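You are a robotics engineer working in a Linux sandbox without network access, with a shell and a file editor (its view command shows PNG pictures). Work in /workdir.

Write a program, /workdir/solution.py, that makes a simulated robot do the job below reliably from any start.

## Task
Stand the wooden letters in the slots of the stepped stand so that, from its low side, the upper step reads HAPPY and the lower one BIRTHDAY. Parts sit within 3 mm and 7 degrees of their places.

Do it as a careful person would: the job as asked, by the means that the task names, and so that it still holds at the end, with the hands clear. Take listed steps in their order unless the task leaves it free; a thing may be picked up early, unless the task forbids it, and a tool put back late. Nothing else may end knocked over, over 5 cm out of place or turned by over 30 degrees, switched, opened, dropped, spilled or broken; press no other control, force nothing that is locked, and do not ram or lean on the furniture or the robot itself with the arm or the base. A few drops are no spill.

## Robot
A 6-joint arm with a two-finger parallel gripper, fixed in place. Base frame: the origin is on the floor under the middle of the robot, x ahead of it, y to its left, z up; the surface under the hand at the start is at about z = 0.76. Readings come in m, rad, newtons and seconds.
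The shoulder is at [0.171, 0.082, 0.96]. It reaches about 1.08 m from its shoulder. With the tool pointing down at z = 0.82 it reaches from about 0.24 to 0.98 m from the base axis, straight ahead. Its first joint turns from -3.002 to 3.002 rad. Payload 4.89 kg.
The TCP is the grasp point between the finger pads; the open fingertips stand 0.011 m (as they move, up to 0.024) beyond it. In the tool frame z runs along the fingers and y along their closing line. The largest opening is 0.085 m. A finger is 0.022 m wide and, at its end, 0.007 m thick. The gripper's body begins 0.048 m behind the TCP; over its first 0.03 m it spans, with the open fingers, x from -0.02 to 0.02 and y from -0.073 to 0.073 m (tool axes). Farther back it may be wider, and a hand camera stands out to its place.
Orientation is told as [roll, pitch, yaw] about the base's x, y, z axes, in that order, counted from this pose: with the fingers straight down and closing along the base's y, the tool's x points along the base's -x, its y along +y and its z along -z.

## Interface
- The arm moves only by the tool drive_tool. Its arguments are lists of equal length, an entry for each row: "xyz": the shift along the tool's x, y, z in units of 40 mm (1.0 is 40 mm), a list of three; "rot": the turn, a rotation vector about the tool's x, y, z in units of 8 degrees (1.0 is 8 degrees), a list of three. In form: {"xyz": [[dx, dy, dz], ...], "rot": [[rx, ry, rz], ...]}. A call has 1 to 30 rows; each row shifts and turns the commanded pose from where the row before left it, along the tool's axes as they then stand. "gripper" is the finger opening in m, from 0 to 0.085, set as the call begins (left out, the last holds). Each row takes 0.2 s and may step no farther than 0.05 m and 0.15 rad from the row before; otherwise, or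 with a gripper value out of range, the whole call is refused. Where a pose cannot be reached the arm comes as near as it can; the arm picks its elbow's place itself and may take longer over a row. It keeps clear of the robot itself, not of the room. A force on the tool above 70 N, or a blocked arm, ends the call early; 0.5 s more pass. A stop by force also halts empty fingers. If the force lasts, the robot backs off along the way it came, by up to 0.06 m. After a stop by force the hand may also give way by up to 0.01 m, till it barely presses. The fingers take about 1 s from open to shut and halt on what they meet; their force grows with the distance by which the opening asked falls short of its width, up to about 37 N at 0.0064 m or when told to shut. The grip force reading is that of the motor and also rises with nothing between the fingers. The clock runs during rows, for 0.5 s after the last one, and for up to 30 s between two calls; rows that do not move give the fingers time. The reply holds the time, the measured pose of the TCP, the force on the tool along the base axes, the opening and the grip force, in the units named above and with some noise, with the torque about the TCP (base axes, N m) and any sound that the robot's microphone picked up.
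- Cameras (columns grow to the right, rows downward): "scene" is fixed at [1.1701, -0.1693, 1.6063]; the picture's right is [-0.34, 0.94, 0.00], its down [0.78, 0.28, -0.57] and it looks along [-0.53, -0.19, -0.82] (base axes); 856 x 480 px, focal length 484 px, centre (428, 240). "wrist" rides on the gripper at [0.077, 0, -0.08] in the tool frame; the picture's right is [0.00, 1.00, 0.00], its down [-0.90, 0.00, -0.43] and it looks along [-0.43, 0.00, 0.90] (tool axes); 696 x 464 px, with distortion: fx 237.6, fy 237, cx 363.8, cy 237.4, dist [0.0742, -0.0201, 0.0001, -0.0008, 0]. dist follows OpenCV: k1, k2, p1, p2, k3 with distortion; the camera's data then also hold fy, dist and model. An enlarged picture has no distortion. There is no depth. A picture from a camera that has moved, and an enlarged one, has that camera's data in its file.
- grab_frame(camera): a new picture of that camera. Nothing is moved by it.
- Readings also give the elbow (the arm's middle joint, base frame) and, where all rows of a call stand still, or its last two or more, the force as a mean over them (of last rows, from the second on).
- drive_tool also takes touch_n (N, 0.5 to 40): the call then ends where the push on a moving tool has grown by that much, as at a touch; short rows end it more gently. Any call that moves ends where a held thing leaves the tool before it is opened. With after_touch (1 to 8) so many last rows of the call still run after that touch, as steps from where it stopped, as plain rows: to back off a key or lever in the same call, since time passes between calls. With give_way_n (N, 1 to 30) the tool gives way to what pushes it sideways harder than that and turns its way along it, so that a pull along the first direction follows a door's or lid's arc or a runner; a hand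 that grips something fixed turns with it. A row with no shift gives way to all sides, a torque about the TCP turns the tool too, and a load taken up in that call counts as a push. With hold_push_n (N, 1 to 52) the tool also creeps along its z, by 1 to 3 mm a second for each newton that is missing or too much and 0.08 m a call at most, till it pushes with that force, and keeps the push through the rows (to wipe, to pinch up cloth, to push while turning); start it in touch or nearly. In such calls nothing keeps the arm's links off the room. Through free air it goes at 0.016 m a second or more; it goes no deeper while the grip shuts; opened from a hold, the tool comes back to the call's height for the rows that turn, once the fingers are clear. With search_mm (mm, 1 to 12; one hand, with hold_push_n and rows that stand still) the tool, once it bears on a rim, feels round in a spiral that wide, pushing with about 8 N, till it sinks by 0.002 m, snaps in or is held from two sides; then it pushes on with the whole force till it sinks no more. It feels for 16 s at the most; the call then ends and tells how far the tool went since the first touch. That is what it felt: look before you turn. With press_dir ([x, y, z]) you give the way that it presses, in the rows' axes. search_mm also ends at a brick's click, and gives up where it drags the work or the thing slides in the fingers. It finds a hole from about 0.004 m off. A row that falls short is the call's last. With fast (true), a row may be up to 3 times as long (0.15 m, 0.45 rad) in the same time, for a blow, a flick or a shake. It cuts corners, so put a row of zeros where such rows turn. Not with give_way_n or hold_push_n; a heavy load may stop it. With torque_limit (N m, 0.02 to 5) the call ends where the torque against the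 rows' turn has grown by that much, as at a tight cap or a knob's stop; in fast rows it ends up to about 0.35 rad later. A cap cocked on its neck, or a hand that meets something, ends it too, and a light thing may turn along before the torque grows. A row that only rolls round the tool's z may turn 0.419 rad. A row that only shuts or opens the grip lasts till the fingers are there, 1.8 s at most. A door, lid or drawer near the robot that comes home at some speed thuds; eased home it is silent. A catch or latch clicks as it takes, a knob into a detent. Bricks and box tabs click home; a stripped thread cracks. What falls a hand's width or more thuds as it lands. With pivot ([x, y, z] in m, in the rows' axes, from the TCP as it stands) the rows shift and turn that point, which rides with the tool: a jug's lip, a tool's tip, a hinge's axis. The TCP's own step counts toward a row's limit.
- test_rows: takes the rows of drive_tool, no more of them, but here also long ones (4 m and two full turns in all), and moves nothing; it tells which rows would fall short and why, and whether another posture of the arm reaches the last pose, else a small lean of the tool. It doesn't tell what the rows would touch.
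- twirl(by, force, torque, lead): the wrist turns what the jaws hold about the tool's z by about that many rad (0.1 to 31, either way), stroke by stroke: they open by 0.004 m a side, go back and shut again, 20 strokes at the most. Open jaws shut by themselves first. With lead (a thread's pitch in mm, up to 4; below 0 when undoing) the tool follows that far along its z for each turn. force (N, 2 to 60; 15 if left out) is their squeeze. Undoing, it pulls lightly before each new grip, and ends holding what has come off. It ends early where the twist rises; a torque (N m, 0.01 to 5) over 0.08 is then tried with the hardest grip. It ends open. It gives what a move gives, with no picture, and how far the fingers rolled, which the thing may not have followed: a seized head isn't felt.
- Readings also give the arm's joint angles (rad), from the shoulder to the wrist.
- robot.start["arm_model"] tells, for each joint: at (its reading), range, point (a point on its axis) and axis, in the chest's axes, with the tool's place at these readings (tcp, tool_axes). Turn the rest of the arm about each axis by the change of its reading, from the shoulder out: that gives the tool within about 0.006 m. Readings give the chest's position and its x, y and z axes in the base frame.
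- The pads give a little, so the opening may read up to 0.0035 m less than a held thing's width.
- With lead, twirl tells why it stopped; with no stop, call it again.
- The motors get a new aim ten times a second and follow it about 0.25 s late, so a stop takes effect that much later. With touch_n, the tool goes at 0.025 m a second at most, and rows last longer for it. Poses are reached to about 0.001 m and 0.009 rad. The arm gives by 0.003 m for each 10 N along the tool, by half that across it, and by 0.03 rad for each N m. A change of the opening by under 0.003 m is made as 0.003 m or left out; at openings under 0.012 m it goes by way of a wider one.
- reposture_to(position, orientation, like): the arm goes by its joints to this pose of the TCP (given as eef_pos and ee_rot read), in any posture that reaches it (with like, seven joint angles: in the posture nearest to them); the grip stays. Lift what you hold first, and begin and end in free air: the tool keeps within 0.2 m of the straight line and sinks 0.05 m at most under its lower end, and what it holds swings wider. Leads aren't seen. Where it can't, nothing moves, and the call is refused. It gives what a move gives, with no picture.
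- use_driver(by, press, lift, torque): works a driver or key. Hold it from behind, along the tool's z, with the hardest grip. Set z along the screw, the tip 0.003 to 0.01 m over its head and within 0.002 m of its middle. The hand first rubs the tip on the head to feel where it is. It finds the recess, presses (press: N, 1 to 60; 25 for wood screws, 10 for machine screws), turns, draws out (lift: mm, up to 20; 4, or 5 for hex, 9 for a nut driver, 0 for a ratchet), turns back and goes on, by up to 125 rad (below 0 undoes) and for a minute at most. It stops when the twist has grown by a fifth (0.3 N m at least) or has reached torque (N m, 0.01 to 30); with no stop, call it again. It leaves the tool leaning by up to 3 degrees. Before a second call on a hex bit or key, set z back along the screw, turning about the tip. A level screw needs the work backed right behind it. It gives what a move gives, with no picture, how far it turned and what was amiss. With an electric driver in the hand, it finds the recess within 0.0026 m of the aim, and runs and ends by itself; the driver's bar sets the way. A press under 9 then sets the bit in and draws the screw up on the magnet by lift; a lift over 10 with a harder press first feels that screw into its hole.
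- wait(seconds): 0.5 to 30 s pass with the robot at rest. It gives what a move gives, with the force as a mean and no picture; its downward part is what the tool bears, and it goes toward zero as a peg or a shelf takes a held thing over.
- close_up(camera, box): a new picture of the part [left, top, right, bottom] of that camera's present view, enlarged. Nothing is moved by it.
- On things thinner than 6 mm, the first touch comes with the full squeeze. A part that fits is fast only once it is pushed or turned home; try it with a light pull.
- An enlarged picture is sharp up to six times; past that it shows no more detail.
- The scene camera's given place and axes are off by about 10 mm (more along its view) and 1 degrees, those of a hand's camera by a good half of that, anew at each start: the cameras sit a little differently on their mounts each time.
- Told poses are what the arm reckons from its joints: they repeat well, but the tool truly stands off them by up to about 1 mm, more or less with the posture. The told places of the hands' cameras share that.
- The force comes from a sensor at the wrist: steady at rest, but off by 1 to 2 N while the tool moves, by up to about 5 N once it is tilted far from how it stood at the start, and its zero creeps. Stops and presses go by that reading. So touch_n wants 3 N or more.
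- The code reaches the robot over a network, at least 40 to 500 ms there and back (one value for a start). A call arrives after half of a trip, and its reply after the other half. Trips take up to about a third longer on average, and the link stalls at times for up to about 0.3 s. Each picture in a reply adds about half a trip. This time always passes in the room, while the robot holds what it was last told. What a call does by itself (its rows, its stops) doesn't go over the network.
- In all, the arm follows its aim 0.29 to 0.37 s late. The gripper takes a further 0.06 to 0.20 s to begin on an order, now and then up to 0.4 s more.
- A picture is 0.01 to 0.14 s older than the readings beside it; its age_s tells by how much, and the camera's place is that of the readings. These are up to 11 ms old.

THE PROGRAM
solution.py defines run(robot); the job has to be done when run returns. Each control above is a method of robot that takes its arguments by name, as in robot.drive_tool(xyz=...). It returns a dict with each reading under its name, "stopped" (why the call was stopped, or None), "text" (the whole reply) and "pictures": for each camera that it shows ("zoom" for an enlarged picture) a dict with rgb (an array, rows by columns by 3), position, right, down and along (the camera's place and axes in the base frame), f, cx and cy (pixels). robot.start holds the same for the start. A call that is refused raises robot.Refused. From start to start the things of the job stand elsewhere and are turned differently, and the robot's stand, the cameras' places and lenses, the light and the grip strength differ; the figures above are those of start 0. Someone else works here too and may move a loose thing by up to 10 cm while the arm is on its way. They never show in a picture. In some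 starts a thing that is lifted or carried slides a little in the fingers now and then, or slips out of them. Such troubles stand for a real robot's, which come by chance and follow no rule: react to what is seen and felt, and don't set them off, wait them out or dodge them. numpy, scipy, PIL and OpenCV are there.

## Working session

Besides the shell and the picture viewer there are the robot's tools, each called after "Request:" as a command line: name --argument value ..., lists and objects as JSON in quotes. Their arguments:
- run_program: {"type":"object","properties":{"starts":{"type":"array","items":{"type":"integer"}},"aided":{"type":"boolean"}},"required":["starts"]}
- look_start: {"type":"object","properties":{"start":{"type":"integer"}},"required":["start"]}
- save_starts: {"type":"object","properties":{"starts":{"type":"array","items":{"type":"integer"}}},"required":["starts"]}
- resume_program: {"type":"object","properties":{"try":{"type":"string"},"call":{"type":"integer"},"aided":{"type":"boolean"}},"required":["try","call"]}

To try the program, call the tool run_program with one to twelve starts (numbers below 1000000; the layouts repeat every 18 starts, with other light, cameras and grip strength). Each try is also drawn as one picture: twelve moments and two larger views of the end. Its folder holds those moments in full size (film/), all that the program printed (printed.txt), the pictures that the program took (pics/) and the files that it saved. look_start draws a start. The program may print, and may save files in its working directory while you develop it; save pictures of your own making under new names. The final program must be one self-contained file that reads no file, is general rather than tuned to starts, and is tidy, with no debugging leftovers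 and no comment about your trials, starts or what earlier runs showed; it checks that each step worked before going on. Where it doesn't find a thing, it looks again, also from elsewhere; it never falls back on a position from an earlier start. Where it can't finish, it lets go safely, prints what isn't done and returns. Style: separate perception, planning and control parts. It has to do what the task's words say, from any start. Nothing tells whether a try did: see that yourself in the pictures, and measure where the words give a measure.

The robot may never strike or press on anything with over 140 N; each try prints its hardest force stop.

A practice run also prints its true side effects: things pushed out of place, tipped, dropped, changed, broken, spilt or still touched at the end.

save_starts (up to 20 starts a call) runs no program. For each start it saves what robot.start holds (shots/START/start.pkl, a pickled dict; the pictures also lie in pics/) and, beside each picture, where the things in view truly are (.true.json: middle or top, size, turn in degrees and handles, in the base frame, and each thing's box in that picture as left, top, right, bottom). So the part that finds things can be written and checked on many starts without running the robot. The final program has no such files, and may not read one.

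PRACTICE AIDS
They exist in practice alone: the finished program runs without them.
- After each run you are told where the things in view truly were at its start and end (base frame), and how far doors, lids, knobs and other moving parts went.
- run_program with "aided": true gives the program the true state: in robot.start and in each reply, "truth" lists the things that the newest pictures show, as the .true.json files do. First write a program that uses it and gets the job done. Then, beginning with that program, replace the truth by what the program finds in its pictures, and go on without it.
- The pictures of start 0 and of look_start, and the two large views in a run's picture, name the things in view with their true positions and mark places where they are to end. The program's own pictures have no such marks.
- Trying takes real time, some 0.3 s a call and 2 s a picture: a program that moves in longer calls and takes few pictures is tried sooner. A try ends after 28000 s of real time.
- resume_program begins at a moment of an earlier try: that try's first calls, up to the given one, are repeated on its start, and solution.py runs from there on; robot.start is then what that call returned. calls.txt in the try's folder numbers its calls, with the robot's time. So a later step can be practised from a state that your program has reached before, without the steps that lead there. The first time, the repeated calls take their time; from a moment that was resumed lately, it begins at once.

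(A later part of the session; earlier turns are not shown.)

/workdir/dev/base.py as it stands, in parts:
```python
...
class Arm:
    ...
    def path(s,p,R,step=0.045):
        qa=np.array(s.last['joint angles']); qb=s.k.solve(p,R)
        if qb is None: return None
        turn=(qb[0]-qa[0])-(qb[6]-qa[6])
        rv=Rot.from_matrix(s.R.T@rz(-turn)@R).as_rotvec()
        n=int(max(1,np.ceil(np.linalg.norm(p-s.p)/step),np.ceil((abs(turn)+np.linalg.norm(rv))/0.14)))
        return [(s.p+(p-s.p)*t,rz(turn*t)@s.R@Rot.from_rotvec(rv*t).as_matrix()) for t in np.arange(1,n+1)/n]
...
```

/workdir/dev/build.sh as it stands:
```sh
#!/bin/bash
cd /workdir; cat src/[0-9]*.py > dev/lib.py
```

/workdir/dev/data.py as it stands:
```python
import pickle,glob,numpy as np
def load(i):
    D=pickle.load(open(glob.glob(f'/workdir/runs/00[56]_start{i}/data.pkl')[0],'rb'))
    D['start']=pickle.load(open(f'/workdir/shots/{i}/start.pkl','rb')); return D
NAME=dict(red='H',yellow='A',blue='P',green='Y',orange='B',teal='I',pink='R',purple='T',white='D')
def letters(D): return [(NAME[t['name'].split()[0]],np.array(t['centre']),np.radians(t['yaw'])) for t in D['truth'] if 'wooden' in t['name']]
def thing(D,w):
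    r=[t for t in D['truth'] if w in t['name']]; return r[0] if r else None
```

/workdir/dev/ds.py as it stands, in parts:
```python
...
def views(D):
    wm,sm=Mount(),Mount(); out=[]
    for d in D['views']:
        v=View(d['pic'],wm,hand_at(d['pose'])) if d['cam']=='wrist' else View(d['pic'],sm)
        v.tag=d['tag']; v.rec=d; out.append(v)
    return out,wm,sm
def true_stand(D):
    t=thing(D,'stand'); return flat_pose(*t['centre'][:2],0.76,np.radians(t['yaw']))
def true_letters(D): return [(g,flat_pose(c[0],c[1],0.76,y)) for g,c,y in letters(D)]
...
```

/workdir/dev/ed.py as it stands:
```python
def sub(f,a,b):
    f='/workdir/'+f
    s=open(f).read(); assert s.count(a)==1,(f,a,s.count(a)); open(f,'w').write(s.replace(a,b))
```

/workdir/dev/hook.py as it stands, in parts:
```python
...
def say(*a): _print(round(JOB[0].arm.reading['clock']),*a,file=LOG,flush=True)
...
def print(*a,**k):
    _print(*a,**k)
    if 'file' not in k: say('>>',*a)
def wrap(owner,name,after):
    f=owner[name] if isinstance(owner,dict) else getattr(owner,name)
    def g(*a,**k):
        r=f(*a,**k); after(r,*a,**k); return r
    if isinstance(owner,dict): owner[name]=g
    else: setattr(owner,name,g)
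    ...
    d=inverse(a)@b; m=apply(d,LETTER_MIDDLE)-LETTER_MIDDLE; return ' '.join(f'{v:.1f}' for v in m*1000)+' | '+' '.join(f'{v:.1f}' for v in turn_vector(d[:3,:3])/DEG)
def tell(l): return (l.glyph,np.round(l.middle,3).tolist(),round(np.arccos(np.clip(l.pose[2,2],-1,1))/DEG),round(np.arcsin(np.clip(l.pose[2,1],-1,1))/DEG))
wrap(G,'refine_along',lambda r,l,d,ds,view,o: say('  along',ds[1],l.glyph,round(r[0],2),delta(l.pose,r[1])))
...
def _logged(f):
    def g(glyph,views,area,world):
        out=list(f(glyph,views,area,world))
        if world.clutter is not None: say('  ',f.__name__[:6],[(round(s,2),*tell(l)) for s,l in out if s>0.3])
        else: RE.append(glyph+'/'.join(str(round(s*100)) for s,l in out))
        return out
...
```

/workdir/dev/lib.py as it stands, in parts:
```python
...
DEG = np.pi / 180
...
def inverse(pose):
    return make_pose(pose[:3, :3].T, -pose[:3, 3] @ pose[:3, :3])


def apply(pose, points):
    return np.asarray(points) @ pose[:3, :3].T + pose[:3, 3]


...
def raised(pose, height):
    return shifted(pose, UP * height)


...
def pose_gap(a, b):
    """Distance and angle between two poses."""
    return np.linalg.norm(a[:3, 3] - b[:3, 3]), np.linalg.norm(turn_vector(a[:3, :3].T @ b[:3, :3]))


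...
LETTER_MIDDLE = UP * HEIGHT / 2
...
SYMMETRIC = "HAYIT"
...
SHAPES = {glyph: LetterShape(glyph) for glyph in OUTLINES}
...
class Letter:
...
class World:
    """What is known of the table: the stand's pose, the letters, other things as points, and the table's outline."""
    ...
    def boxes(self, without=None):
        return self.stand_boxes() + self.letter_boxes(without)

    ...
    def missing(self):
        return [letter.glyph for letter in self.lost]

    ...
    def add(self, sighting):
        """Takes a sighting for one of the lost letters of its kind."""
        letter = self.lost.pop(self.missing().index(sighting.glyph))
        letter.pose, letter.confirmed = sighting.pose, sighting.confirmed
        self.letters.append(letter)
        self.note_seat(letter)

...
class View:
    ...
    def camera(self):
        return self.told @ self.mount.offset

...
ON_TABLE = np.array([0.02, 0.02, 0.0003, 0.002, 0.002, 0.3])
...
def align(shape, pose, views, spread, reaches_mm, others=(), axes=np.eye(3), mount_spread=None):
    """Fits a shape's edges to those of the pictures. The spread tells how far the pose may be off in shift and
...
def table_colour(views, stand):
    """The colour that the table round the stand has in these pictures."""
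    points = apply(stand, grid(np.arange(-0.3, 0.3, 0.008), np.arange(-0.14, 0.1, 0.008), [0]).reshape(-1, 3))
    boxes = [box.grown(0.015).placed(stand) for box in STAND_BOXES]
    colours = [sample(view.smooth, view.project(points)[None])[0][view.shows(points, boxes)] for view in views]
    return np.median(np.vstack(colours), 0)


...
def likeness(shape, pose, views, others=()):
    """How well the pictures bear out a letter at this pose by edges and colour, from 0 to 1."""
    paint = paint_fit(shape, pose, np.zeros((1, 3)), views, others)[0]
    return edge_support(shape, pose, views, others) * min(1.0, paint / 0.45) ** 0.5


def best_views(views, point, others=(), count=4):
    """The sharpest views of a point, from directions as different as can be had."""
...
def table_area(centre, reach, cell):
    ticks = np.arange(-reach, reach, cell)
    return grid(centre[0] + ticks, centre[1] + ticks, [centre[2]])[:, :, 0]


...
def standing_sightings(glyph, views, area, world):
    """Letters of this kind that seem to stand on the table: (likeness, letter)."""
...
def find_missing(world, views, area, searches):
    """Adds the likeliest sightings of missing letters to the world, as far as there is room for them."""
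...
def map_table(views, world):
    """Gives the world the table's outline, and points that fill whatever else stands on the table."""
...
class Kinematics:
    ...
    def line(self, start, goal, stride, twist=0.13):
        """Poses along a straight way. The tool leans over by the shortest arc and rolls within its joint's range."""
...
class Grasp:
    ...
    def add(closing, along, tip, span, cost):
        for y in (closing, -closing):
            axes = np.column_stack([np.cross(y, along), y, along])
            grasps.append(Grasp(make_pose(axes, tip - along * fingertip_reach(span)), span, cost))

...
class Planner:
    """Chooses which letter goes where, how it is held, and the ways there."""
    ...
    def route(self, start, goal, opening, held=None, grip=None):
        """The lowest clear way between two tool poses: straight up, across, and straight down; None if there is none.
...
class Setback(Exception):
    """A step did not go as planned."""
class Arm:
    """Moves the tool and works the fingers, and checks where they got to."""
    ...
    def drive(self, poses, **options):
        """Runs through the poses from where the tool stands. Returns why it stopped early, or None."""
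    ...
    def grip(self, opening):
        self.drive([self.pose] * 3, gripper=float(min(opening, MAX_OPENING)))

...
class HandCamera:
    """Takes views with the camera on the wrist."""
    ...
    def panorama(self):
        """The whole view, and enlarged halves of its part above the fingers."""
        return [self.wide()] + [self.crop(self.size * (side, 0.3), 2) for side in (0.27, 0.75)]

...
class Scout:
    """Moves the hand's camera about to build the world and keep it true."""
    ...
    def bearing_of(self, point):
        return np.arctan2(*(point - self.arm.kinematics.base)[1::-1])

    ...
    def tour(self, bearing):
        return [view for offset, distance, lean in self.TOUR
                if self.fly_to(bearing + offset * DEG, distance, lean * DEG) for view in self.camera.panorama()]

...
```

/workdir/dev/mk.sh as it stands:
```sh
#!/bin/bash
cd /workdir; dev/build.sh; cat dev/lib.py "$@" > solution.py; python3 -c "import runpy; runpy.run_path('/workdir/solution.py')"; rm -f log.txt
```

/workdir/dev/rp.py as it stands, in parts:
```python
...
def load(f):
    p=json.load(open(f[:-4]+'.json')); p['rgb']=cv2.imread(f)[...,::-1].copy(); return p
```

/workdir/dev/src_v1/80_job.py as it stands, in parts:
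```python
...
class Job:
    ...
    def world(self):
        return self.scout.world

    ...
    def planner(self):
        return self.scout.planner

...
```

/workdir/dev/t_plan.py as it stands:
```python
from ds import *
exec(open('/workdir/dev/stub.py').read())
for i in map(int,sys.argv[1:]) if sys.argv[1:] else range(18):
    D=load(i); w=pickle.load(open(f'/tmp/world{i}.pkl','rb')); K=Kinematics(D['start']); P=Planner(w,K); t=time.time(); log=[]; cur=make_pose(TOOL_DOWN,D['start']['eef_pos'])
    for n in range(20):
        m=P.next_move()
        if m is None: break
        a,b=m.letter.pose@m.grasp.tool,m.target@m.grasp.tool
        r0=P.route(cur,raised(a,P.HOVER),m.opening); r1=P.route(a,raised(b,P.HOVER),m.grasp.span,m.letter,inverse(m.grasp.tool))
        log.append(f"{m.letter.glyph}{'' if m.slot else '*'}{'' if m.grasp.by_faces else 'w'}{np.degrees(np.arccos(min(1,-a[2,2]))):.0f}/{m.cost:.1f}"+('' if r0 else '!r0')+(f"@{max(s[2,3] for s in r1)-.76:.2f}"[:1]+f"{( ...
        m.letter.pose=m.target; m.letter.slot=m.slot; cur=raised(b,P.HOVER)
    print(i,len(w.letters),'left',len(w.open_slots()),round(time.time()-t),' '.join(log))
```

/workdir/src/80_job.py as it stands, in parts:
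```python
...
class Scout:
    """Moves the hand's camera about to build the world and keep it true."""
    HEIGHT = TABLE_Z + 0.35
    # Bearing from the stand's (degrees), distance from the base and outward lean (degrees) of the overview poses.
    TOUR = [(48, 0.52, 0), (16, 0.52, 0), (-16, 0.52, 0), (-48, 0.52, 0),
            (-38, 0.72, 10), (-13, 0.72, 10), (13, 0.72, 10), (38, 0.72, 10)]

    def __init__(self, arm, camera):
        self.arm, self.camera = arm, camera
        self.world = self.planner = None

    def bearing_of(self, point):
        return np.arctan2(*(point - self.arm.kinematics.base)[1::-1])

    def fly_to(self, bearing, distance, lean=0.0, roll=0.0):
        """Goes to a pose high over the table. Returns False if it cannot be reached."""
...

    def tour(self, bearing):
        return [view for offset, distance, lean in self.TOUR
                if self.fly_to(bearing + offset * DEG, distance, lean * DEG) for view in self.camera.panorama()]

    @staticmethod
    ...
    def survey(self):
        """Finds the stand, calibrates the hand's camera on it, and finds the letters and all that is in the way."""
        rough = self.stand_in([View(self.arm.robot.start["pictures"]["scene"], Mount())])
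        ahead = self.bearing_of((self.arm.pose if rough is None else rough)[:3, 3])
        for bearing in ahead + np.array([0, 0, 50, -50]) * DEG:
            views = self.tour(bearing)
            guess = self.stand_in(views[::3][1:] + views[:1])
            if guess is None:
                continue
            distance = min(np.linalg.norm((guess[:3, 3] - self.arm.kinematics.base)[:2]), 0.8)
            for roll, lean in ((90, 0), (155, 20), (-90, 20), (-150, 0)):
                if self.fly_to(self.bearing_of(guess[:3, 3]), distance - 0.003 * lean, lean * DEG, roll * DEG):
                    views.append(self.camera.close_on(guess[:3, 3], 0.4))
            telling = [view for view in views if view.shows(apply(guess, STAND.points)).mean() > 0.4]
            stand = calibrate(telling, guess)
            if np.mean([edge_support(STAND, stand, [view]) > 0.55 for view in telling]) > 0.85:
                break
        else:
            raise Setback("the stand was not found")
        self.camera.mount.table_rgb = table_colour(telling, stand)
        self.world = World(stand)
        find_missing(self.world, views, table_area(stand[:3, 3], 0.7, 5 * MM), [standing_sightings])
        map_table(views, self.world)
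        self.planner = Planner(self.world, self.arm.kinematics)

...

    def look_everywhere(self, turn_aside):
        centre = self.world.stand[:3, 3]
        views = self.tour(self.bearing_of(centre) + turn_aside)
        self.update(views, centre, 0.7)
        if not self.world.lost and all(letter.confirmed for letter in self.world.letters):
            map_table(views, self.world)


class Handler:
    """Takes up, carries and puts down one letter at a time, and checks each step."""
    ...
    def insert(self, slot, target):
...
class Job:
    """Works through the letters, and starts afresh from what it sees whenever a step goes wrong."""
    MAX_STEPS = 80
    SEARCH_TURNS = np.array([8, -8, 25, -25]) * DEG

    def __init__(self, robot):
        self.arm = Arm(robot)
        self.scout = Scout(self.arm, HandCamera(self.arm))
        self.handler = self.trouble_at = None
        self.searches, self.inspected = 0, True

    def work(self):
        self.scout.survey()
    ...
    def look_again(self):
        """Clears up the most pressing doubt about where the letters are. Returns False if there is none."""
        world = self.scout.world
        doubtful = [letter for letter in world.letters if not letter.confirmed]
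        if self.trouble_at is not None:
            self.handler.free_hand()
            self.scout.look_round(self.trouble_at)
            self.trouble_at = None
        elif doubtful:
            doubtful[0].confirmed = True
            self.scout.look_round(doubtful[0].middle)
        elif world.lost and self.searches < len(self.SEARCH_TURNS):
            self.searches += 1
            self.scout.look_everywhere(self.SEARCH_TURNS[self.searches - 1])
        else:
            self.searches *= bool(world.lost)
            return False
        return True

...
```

```bash
cd /workdir/dev; cat stub.py; cat > t_all.py <<'E'
from ds import *
cal=pickle.load(open('/workdir/dev/cal.pkl','rb'))
for i in map(int,sys.argv[1:]):
    D=load(i); V,wm,sm=views(D); T,wm.offset=cal[i]; L=true_letters(D); t=time.time()
    W=[v for v in V if v.tag[0] in('tile','stand','wide')]; wm.table_rgb=table_colour(W,T); w=World(T)
    S=[]
    def rec(*a):
        out=list(standing_sightings(*a)); S.extend(out); return out
    def good(l):
        return any(g==l.glyph and pose_gap(q,l.pose)[0]<0.004 and (pose_gap(q,l.pose)[1]<0.1 or g in SYMMETRIC and pose_gap(q,l.pose)[1]>3.04) for g,q in L)
    find_missing(w,W,table_area(T[:3,3],0.7,0.005),[rec]); t1=time.time()
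    print(i,round(t1-t),'missing',w.missing(),'bad',[l.glyph for l in w.letters if not good(l)],'low',[(l.glyph,round(s*100)) for s,l in S if good(l) and s<0.62],'false',[(l.glyph,round(s*100)) for s,l in S if s>0.42 and not good(l)],flush=True)
    w=World(T)
    for g,q in L: w.add(Letter(g,q))
    map_table(W,w); pickle.dump(w,open(f'/tmp/world{i}.pkl','wb'))
E
export OMP_NUM_THREADS=1; (python3 t_all.py 0 1 2 3 4 5 6 7 8 > /tmp/a0.txt 2>&1 &  python3 t_all.py 9 10 11 12 13 14 15 16 17 > /tmp/a1.txt 2>&1; wait); cat /tmp/a0.txt /tmp/a1.txt;  (python3 t_plan.py 0 1 2 3 4 5 6 7 8 > /tmp/a0.txt 2>&1 &  python3 t_plan.py 9 10 11 12 13 14 15 16 17 > /tmp/a1.txt 2>&1; wait); cat /tmp/a0.txt /tmp/a1.txt
```

```text
def truth_clutter(things):
    pts=[]
    for t in things:
        if 'wooden' in t['name'] or 'stand' in t['name'].split() and 'letter' in t['name']: continue
        c=np.array(t['centre']); s=np.array(t['size']); top=c[2]+s[2]/2
        g=np.stack(np.meshgrid(*[np.arange(-s[k]/2,s[k]/2+1e-6,0.006) for k in (0,1)],np.arange(TABLE_Z,top+0.003,0.006)),-1).reshape(-1,3)
        if abs(s[0]-s[1])<0.02: g=g[np.hypot(g[:,0],g[:,1])<s[0]/2]
        pts.append(apply(flat_pose(c[0],c[1],0,t.get('yaw',0)*DEG),g))
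    return cKDTree(np.vstack(pts))
NAME=dict(red='H',yellow='A',blue='P',green='Y',orange='B',teal='I',pink='R',purple='T',white='D')
def truth_world(things):
    st=[t for t in things if 'letter stand' in t['name']][0]
    w=World(flat_pose(*st['centre'][:2],TABLE_Z,st['yaw']*DEG))
    w.letters=[Letter(NAME[t['name'].split()[0]],flat_pose(*t['centre'][:2],TABLE_Z,t['yaw']*DEG)) for t in things if 'wooden letter' in t['name']]
    w.clutter=truth_clutter(things)
    P=np.vstack([l.middle for l in w.letters]+[apply(w.stand,[[x,y,0] for x in(-.4,.4) for y in (-.1,.3)])])
    w.outline=cv2.convexHull(np.float32(P[:,:2]))
    return w
0 17 missing [] bad [] low [('D', 61)] false []
1 17 missing [] bad [] low [] false [('B', 50)]
2 18 missing [] bad [] low [] false []
3 16 missing [] bad [] low [] false []
4 17 missing [] bad [] low [] false []
5 17 missing [] bad [] low [('D', 61)] false [('H', 49), ('H', 46)]
6 15 missing ['R', 'P'] bad [] low [('B', 60)] false []
7 15 missing ['R', 'T', 'P'] bad [] low [] false [('R', 44)]
8 17 missing ['B'] bad [] low [] false []
9 17 missing [] bad [] low [] false [('B', 45)]
10 16 missing [] bad [] low [] false []
11 17 missing ['B', 'P'] bad [] low [] false []
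12 16 missing ['T', 'D', 'H'] bad [] low [] false []
13 15 missing [] bad [] low [('H', 61), ('Y', 60)] false []
14 17 missing ['P'] bad ['A'] low [] false [('A', 69)]
15 18 missing [] bad [] low [('D', 60)] false [('H', 44)]
16 18 missing [] bad [] low [] false []
17 15 missing ['H'] bad [] low [] false []
0 13 left 0 47 B0/0.6@15 Y0/1.0@14 H0/1.0@15 A0/1.2@15 I0/1.2@15 D0/1.3@15 T0/1.4@15 R0/1.4@15 H0/0.5@18 P0/0.7@18 A10/1.1@20 P0/1.4@20 Y20/1.9@20
1 13 left 0 43 B0/0.6@15 Y0/0.6@15 A0/1.0@15 H0/1.0@15 R0/1.2@14 I0/1.2@15 D0/1.4@15 T0/1.4@15 Y0/0.6@18 A0/0.6@18 H10/1.0@20 P10/1.1@20 P0/1.3@20
2 13 left 0 47 Y0/0.7@15 H0/1.1@15 T0/1.1@15 B0/0.9@15 A0/1.1@15 D0/1.4@15 I0/1.5@15 R0/1.3@15 P0/0.6@18 H0/0.7@20 P10/1.2@20 A30/4.6@20 Y*w30/2.2@13 Y10/1.1@20
3 13 left 0 35 Y0/0.6@15 B0/0.8@15 H0/1.1@15 I0/1.2@15 D0/1.3@15 R0/1.5@15 T0/1.9@15 A10/2.2@15 P0/0.7@18 H10/1.0@18 P10/1.1@20 A30/4.7@24 Y*40/2.6@13 Y10/1.1@20
4 13 left 0 46 B0/1.1@15 H0/1.1@15 Y0/0.7@15 T0/1.1@15 R0/1.3@15 D0/1.1@15 I0/1.3@15 A0/1.7@15 H0/0.6@18 P0/0.6@18 P10/1.1@20 A10/2.0@24 Y0/2.4@24
5 13 left 0 43 B0/0.6@15 Y0/0.7@15 H0/1.0@15 A0/1.1@15 R0/1.2@20 I0/1.2@15 D0/1.3@15 T0/1.6@15 A0/0.5@18 Y0/0.6@18 H10/1.0@20 P10/1.2@20 P0/1.7@20
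6 13 left 0 41 B0/0.7@14 Y0/0.9@15 T0/1.0@15 I0/1.2@15 H0/1.3@15 A0/1.2@15 R0/1.4@15 D0/1.5@15 P0/0.6@18 H10/1.0@18 P10/1.6@29 Y10/1.7@20 A30/4.6@20
7 13 left 0 36 B0/0.8@14 Y0/0.9@15 H0/1.1@15 A0/1.2@15 R0/1.2@14 T0/1.2@15 I0/1.3@15 D0/1.3@15 A0/0.6@18 P0/0.7@18 Y20/1.4@20 P0/1.9@20 H30/2.1@20
8 13 left 0 32 B0/0.6@15 Y0/1.0@15 D0/1.1@15 I0/1.1@15 H0/1.2@15 A0/1.3@15 R10/1.7@15 T20/2.9@18 H0/0.6@18 P0/0.7@18 P10/1.1@20 A10/2.0@24 Y*w30/2.4@14 Y10/1.0@20
9 13 left 0 36 Y0/0.8@15 B0/0.9@15 H0/1.1@15 A0/1.2@15 I0/1.2@15 T0/1.3@15 D0/2.1@15 R0/2.2@15 P0/0.5@18 H0/0.6@20 P10/0.9@20 Y10/1.1@20 A10/2.0@24
10 13 left 0 40 Y0/0.8@14 A0/1.0@15 T0/1.2@15 R0/1.2@15 D0/1.3@15 B0/0.8@15 I0/1.4@15 H0/1.9@15 P0/0.6@18 Y0/0.7@18 A10/1.0@20 P20/4.0@24 H*w15/1.7@13 H10/0.9@20
11 13 left 0 54 Y0/0.7@14 B0/0.8@15 A0/1.0@15 I0/1.3@15 H10/1.3@15 R0/1.7@15 D0/1.7@15 T*w30/2.6@24 T0/1.1@15 A0/0.5@18 P0/0.5@18 H10/1.0@20 P0/1.4@20 Y*w30/2.2@13 Y10/1.1@20
12 13 left 0 33 B0/0.6@15 Y0/1.0@14 A0/1.3@15 H0/1.3@15 R0/1.3@15 D0/1.5@15 T0/1.6@15 I30/4.6@18 Y0/0.5@18 P0/0.6@18 H0/0.6@18 P0/1.4@20 A20/2.6@24
13 13 left 0 31 Y0/0.8@14 B0/0.9@15 H0/1.2@14 I0/1.2@15 D0/1.6@15 T10/1.8@15 A20/2.5@18 R20/3.1@18 P0/0.5@18 P10/0.9@20 A20/1.4@20 Y10/1.6@20 H30/4.6@20
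14 13 left 0 21 B0/0.6@15 H0/1.0@14 A0/1.1@15 T0/1.4@15 R0/1.2@15 Y20/1.4@15 D0/1.6@18 I10/2.4@15 P0/0.6@18 H0/0.7@20 P10/1.0@20 Y10/1.1@20 A*40/1.6@12 A0/1.3@20
15 13 left 0 26 Y0/0.7@14 R0/1.1@15 H0/1.1@15 B10/1.2@18 T0/1.2@15 D0/1.2@15 I0/1.3@15 A0/1.2@15 P0/0.5@18 H0/0.6@18 Y20/1.1@18 P0/1.3@20 A*40/2.6@13 A0/1.3@20
16 13 left 0 36 B0/0.9@20 I0/1.0@15 H0/1.0@15 A10/1.3@15 R0/1.2@15 D0/1.5@15 T0/1.6@15 Y20/2.6@18 H0/0.6@18 P0/0.7@20 P10/1.2@20 Y30/5.8@24 A*w30/5.0@12 A0/1.1@20
17 13 left 0 38 Y0/0.8@15 B0/0.9@15 A0/1.1@15 H0/1.1@15 R0/1.1@14 D0/1.2@15 T0/1.3@15 I0/1.6@15 A0/0.6@18 Y0/0.7@18 H10/1.0@20 P10/1.1@20 P0/1.4@20
```

```bash
cd /workdir/dev; cat > t4.py <<'E'
from ds import *
cal=pickle.load(open('/workdir/dev/cal.pkl','rb'))
for i in map(int,sys.argv[1:]):
    D=load(i); V,wm,sm=views(D); T,wm.offset=cal[i]; L=true_letters(D); t=time.time()
    W=[v for v in V if v.tag[0] in('tile','stand','wide')]; wm.table_rgb=table_colour(W,T); w=World(T)
    if i==6: print([(v.tag,np.round(v.eye,2).tolist()) for v in W if v.tag[0]!='tile'],len(W))
    out=[]
    for g,q in L:
        ch=best_views(W,apply(q,LETTER_MIDDLE),w.boxes())
        out.append(f'{g}{len(ch)}:{likeness(SHAPES[g],align(SHAPES[g],q,ch,ON_TABLE,(2,1,.7,.5)),ch)*100:.0f}'+(str(np.round(q[:2,3],2)) if len(ch)<3 else ''))
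    print(i,' '.join(out))
E
OMP_NUM_THREADS=1 python3 t4.py 6 7 8 11 12 14 17
```

```text
[(('wide', -48), [0.26, -0.51, 1.18]), (('wide', -24), [0.45, -0.39, 1.18]), (('wide', 0), [0.58, -0.2, 1.18]), (('wide', 24), [0.61, 0.03, 1.18]), (('wide', 48), [0.55, 0.25, 1.18]), (('stand', 0), [0.69, -0.3, 1.09]), (('stand', 25), [0.56, -0.25, 1.09]), (('stand', 20), [0.59, -0.18, 1.09]), (('stand', -5), [0.72, -0.23, 1.1]), (('stand', 0), [0.77, -0.23, 1.09]), (('stand', 25), [0.64, -0.18, 1.1])] 21
6 H4:65 A3:75 P0:0[ 0.29 -0.42] P3:70 Y3:72 B2:60[ 0.39 -0.41] I4:70 R0:0[ 0.44 -0.3 ] T4:73 H3:67 D4:68 A4:72 Y4:70
7 H3:68 A4:78 P3:65 P1:68[ 0.39 -0.39] Y3:79 B4:70 I4:76 R0:0[ 0.4  -0.21] T0:0[ 0.28 -0.4 ] H3:73 D4:73 A3:79 Y4:73
8 H4:69 A4:72 P2:65[ 0.45 -0.4 ] P4:69 Y3:80 B1:67[ 0.36 -0.42] I4:81 R4:72 T4:76 H4:71 D3:72 A3:74 Y4:73
11 H4:65 A3:75 P0:0[ 0.44 -0.24] P3:74 Y3:75 B1:56[ 0.41 -0.36] I3:77 R4:71 T3:72 H3:72 D3:72 A3:81 Y4:64
12 H0:0[ 0.5  -0.22] A3:74 P2:72[ 0.53 -0.29] P4:75 Y4:69 B3:74 I3:85 R4:73 T0:0[ 0.46 -0.3 ] H4:72 D0:0[ 0.42 -0.34] A3:75 Y4:72
14 H3:64 A3:72 P4:64 P1:70[ 0.37 -0.42] Y3:67 B2:62[ 0.49 -0.37] I4:70 R2:69[ 0.36 -0.53] T3:61 H3:64 D3:62 A2:64[ 1.06 -0.12] Y4:64
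17 H0:0[ 0.33 -0.32] A2:76[0.9  0.13] P4:64 P3:70 Y3:74 B4:68 I4:73 R4:74 T1:80[ 0.19 -0.51] H3:71 D4:72 A4:74 Y4:71
```

```bash
cd /workdir/dev; cat > t5.py <<'E'
from ds import *
import glob
class FakeRobot:
    def __init__(s,start): s.start=start; s.arm=None
    def close_up(s,camera,box):
        L=s.start['pictures']['wrist']; cam=s.arm.pose@s.in_tool
        l,t,r,b=box; zoom=696/(r-l)
        c=np.array([(l+r)/2-L['cx'],(t+b)/2-L['cy']])
        return {'pictures':{'zoom':dict(rgb=np.zeros((464,696,3),np.uint8),f=L['f']*zoom*1.02,cx=348-c[0]*zoom,cy=232-c[1]*zoom,position=cam[:3,3],right=cam[:3,0],down=cam[:3,1],along=cam[:3,2])}}
class FakeArm(Arm):
    P=None
    @property
    def pose(s): return s.P if s.P is not None else Arm.pose.fget(s)
    def move(s,*st,**k): s.P=st[-1]
for i in range(18):
    D=load(i); L=true_letters(D); T=true_stand(D)
    rb=FakeRobot(D['start']); arm=FakeArm(rb); rb.arm=arm; cam=HandCamera(arm); rb.in_tool=cam.in_tool
    sc=Scout(arm,cam); V=sc.tour(sc.bearing_of(T[:3,3])); w=World(T)
    out=[]
    for g,q in L:
        n=len(best_views(V,apply(q,LETTER_MIDDLE),w.boxes()))
        d=np.linalg.norm((q[:3,3]-arm.kinematics.base)[:2]); b=(sc.bearing_of(q[:3,3])-sc.bearing_of(T[:3,3]))/DEG
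        out.append((n,round(d,2),round(b)))
    print(i,len(V),'stand d',round(np.linalg.norm((T[:3,3]-arm.kinematics.base)[:2]),2),'min views',min(o[0] for o in out),'d',min(o[1] for o in out),max(o[1] for o in out),'b',min(o[2] for o in out),max(o[2] for o in out),[o for o in out if o[0]<3])
b0=sc.bearing_of(T[:3,3])
for d in np.arange(0.25,1.1,0.05):
    print(round(d,2),''.join(str(len(best_views(V,arm.kinematics.base*(1,1,0)+[d*np.cos(b0+b*DEG),d*np.sin(b0+b*DEG),0.79]))) for b in range(-90,91,5)))
E
OMP_NUM_THREADS=1 python3 t5.py
```

```text
0 24 stand d 0.78 min views 4 d 0.61 0.94 b -29 23 []
1 21 stand d 0.64 min views 2 d 0.47 0.84 b -37 41 [(2, np.float64(0.57), -26), (2, np.float64(0.51), -6)]
2 24 stand d 0.8 min views 3 d 0.61 1.0 b -39 26 []
3 24 stand d 0.74 min views 2 d 0.53 1.06 b -42 28 [(2, np.float64(0.57), -42)]
4 24 stand d 0.73 min views 3 d 0.57 0.91 b -35 22 []
5 24 stand d 0.77 min views 3 d 0.58 0.9 b -29 30 []
6 24 stand d 0.72 min views 2 d 0.48 0.96 b -39 27 [(2, np.float64(0.48), -39)]
7 24 stand d 0.66 min views 2 d 0.4 0.95 b -42 34 [(2, np.float64(0.46), -42), (2, np.float64(0.87), 34)]
8 24 stand d 0.73 min views 3 d 0.51 1.03 b -26 23 []
9 24 stand d 0.73 min views 3 d 0.54 0.92 b -34 25 []
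10 24 stand d 0.72 min views 3 d 0.55 0.96 b -33 28 []
11 24 stand d 0.68 min views 3 d 0.45 0.98 b -27 24 []
12 24 stand d 0.72 min views 3 d 0.49 0.98 b -29 23 []
13 24 stand d 0.78 min views 3 d 0.56 1.01 b -35 22 []
14 24 stand d 0.75 min views 3 d 0.52 1.01 b -37 26 []
15 24 stand d 0.69 min views 1 d 0.58 1.06 b -40 31 [(1, np.float64(1.06), 26), (2, np.float64(0.81), 31)]
16 24 stand d 0.84 min views 3 d 0.63 1.0 b -35 21 []
17 24 stand d 0.63 min views 2 d 0.42 0.85 b -46 39 [(2, np.float64(0.45), 1), (2, np.float64(0.53), -46), (2, np.float64(0.76), 31)]
0.25 0000000000000000000000000000000000000
0.3 0000000000000000000000000000000000000
0.35 0000111111222211122211122221111110000
0.4 0111111122222233322223322222211111110
0.45 1111112222222333332333332222222111111
0.5 1111122222223333334333333222222211111
0.55 1111122222233333344333333222222211111
0.6 1111122233344444444444444333322211111
0.65 1111133333444444444444444443333211111
0.7 1111233334444444444444444444333221111
0.75 1111223334444444443444444444333121111
0.8 1111213334433444442444442344333121111
0.85 1111113334423444442444442244332111111
0.9 1111113334332444442444442334332111111
0.95 1110113343332444442444442334332110110
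1.0 1111113343333444442444443333332110110
1.05 1101113323333344440444413332232110010
```

```bash
cd /workdir; python3 - <<'E'
import sys; sys.path.insert(0,'dev')
from ed import sub
sub('src/80_job.py','''    # Bearing from the stand's (degrees), distance from the base and outward lean (degrees) of the overview poses.
    TOUR = [(48, 0.52, 0), (16, 0.52, 0), (-16, 0.52, 0), (-48, 0.52, 0),
            (-38, 0.72, 10), (-13, 0.72, 10), (13, 0.72, 10), (38, 0.72, 10)]
''','''    # The overview poses: bearing (degrees) and distance from the base, both counted from a centre's, and outward lean.
    TOUR = [(48, -0.22, 0), (16, -0.22, 0), (-16, -0.22, 0), (-48, -0.22, 0),
            (-38, -0.02, 10), (-13, -0.02, 10), (13, -0.02, 10), (38, -0.02, 10)]
''')
sub('src/80_job.py','''    def bearing_of(self, point):
        return np.arctan2(*(point - self.arm.kinematics.base)[1::-1])
''','''    def polar(self, point):
        """A point's bearing from the arm's base, and its distance as far as that suits an overview."""
        x, y, _ = point - self.arm.kinematics.base
        return np.array([np.arctan2(y, x), np.clip(np.hypot(x, y), 0.66, 0.76)])
''')
sub('src/80_job.py','''    def tour(self, bearing):
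        return [view for offset, distance, lean in self.TOUR
                if self.fly_to(bearing + offset * DEG, distance, lean * DEG) for view in self.camera.panorama()]
''','''    def tour(self, bearing, distance):
        return [view for aside, outward, lean in self.TOUR
                if self.fly_to(bearing + aside * DEG, distance + outward, lean * DEG) for view in self.camera.panorama()]
''')
sub('src/80_job.py','''        ahead = self.bearing_of((self.arm.pose if rough is None else rough)[:3, 3])
        for bearing in ahead + np.array([0, 0, 50, -50]) * DEG:
            views = self.tour(bearing)
''','''        ahead = self.polar((self.arm.pose if rough is None else rough)[:3, 3])
        for aside in (0, 8, 50, -50):
            views = self.tour(*ahead + (aside * DEG, 0))
''')
sub('src/80_job.py','''            distance = min(np.linalg.norm((guess[:3, 3] - self.arm.kinematics.base)[:2]), 0.8)
            for roll, lean in ((90, 0), (155, 20), (-90, 20), (-150, 0)):
                if self.fly_to(self.bearing_of(guess[:3, 3]), distance - 0.003 * lean, lean * DEG, roll * DEG):
''','''            bearing, distance = self.polar(guess[:3, 3])
            for roll, lean in ((90, 0), (145, 20), (-90, 20), (-150, 0)):
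                if self.fly_to(bearing, distance - 0.003 * lean, lean * DEG, roll * DEG):
''')
sub('src/80_job.py','''    def look_everywhere(self, turn_aside):
        centre = self.world.stand[:3, 3]
        views = self.tour(self.bearing_of(centre) + turn_aside)
''','''    def look_everywhere(self, aside, outward):
        centre = self.world.stand[:3, 3]
        views = self.tour(*self.polar(centre) + (aside * DEG, outward))
''')
sub('src/80_job.py','''    SEARCH_TURNS = np.array([8, -8, 25, -25]) * DEG
''','''    SEARCHES = [(8, -0.06), (-8, 0.04), (25, -0.03), (-25, 0.0)]
''')
sub('src/80_job.py','''self.searches < len(self.SEARCH_TURNS):
            self.searches += 1
            self.scout.look_everywhere(self.SEARCH_TURNS[self.searches - 1])
''','''self.searches < len(self.SEARCHES):
            self.searches += 1
            self.scout.look_everywhere(*self.SEARCHES[self.searches - 1])
''')
sub('dev/t5.py','sc.tour(sc.bearing_of(T[:3,3]))','sc.tour(*sc.polar(T[:3,3]))')
s=open('dev/t5.py').read().replace('sc.bearing_of(q[:3,3])','sc.polar(q[:3,3])[0]').replace('sc.bearing_of(T[:3,3])','sc.polar(T[:3,3])[0]'); open('dev/t5.py','w').write(s)
E
dev/build.sh; OMP_NUM_THREADS=1 python3 dev/t5.py | head -18
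cat > dev/drop.py <<'E'

# ---- development only: lets letters go on the way, to practise the recovery
RNG=[]; DROPS={}
_carry=Handler.carry
def carry(self,target):
    if not RNG: RNG.append(np.random.default_rng(int(abs(self.world.stand[0,3])*1e7)))
    rng=RNG[0]; l=self.held
    if DROPS.get(id(l),0)==0 and len(DROPS)<13:
        DROPS[id(l)]=1
        if rng.random()<DROP_SHARE:
            goal=raised(target@inverse(self.grip),Planner.HOVER)
            st=self.planner.route(self.arm.pose,goal,self.span,l,self.grip)
            poses=[self.arm.pose]
            for s in st[:-1]: poses+=self.arm.kinematics.line(poses[-1],s,0.03)+[s]*2
            poses=poses[1:]; k=int(rng.integers(1,len(poses)))
            self.arm.drive(poses[:k]); self.arm.drive((poses[k:]+[poses[-1]]*4)[:4],gripper=self.span+0.006)
            self.arm.grip(0)
            say('DROP',l.glyph,k,len(poses),np.round(apply(inverse(self.world.stand),(poses[k]@self.grip)[:3,3])*1000))
            raise Setback('dropped for practice')
    _carry(self,target)
Handler.carry=carry
DROP_SHARE=0.45
NAME=dict(red='H',yellow='A',blue='P',green='Y',orange='B',teal='I',pink='R',purple='T',white='D')
TRUTH={}
_crop=HandCamera.crop
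def crop(self,centre,zoom):
    rb=self.arm.robot; f=rb.close_up
    def g(**k):
        r=f(**k); TRUTH.setdefault('all',[]).extend(r.get('truth',[])); return r
    rb.close_up=g
    try: return _crop(self,centre,zoom)
    finally: rb.close_up=f
HandCamera.crop=crop
def _truth(r,sc,views,centre,reach):
    seen={}
    for t in TRUTH.pop('all',[])[-13*len(views):]:
        if 'wooden letter' in t['name']: seen[(t['name'],tuple(np.round(t['centre'],3)))]=t
    w=sc.world; out=[]
    for t in seen.values():
        g=NAME[t['name'].split()[0]]; c=np.array(t['centre'])
        d=min([np.linalg.norm(l.middle-c) for l in w.letters if l.glyph==g]+[9])
        if d>0.004: out.append((g,np.round(apply(inverse(w.stand),c)*1000).tolist(),round(d*1000)))
    if out: say('TRUTH differs',out)
wrap(Scout,'update',_truth)
_update=Scout.look_round
def look_round(self,p): TRUTH.pop('all',None); _update(self,p)
Scout.look_round=look_round
E
python3 - <<'E'
import sys; sys.path.insert(0,'/workdir/dev')
from ed import sub
sub('dev/hook.py','''def tell(l): return (l.glyph,np.round(l.middle,3).tolist(),''','''def tell(l): return (l.glyph,np.int32(apply(inverse(JOB[0].scout.world.stand),l.middle)*1000).tolist(),''')
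sub('dev/hook.py',"[(round(s,2),*tell(l))","[(round(float(s),2),*tell(l))")
E
dev/mk.sh dev/hook.py dev/drop.py; cat shots/0/pics/*wrist*.true.json 2>/dev/null | head -c 600; ls shots | head -3
```

```text
0 24 stand d 0.78 min views 4 d 0.61 0.94 b -29 23 []
1 21 stand d 0.64 min views 2 d 0.47 0.84 b -37 41 [(2, np.float64(0.72), -37)]
2 24 stand d 0.8 min views 3 d 0.61 1.0 b -39 26 []
3 24 stand d 0.74 min views 2 d 0.53 1.06 b -42 28 [(2, np.float64(0.57), -42)]
4 24 stand d 0.73 min views 4 d 0.57 0.91 b -35 22 []
5 24 stand d 0.77 min views 3 d 0.58 0.9 b -29 30 []
6 24 stand d 0.72 min views 2 d 0.48 0.96 b -39 27 [(2, np.float64(0.48), -39)]
7 24 stand d 0.66 min views 3 d 0.4 0.95 b -42 34 []
8 24 stand d 0.73 min views 3 d 0.51 1.03 b -26 23 []
9 24 stand d 0.73 min views 3 d 0.54 0.92 b -34 25 []
10 24 stand d 0.72 min views 3 d 0.55 0.96 b -33 28 []
11 24 stand d 0.68 min views 3 d 0.45 0.98 b -27 24 []
12 24 stand d 0.72 min views 3 d 0.49 0.98 b -29 23 []
13 24 stand d 0.78 min views 3 d 0.56 1.01 b -35 22 []
14 24 stand d 0.75 min views 3 d 0.52 1.01 b -37 26 []
15 24 stand d 0.69 min views 1 d 0.58 1.06 b -40 31 [(1, np.float64(1.06), 26), (2, np.float64(0.81), 31)]
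16 24 stand d 0.84 min views 3 d 0.63 1.0 b -35 21 []
17 24 stand d 0.63 min views 3 d 0.42 0.85 b -46 39 []
{"time_s": 0.0, "things": [{"name": "stepped letter stand", "centre": [0.717, -0.424, 0.796], "size": [0.372, 0.088, 0.072], "yaw": -134.0, "tilt": 0, "foot_top_z": [0.76, 0.832], "box": [216, 226, 406, 377]}, {"name": "red wooden letter", "centre": [0.379, -0.603, 0.791], "size": [0.035, 0.015, 0.062], "yaw": 168.0, "tilt": 0, "foot_top_z": [0.76, 0.821], "box": [110, 67, 173, 112]}, {"name": "yellow wooden letter", "centre": [0.74, -0.227, 0.791], "size": [0.035, 0.015, 0.062], "yaw": -51.0, "tilt": 0, "foot_top_z": [0.76, 0.821], "box": [415, 302, 438, 337]}, {"name": "blue wooden letter", 0
1
10
```

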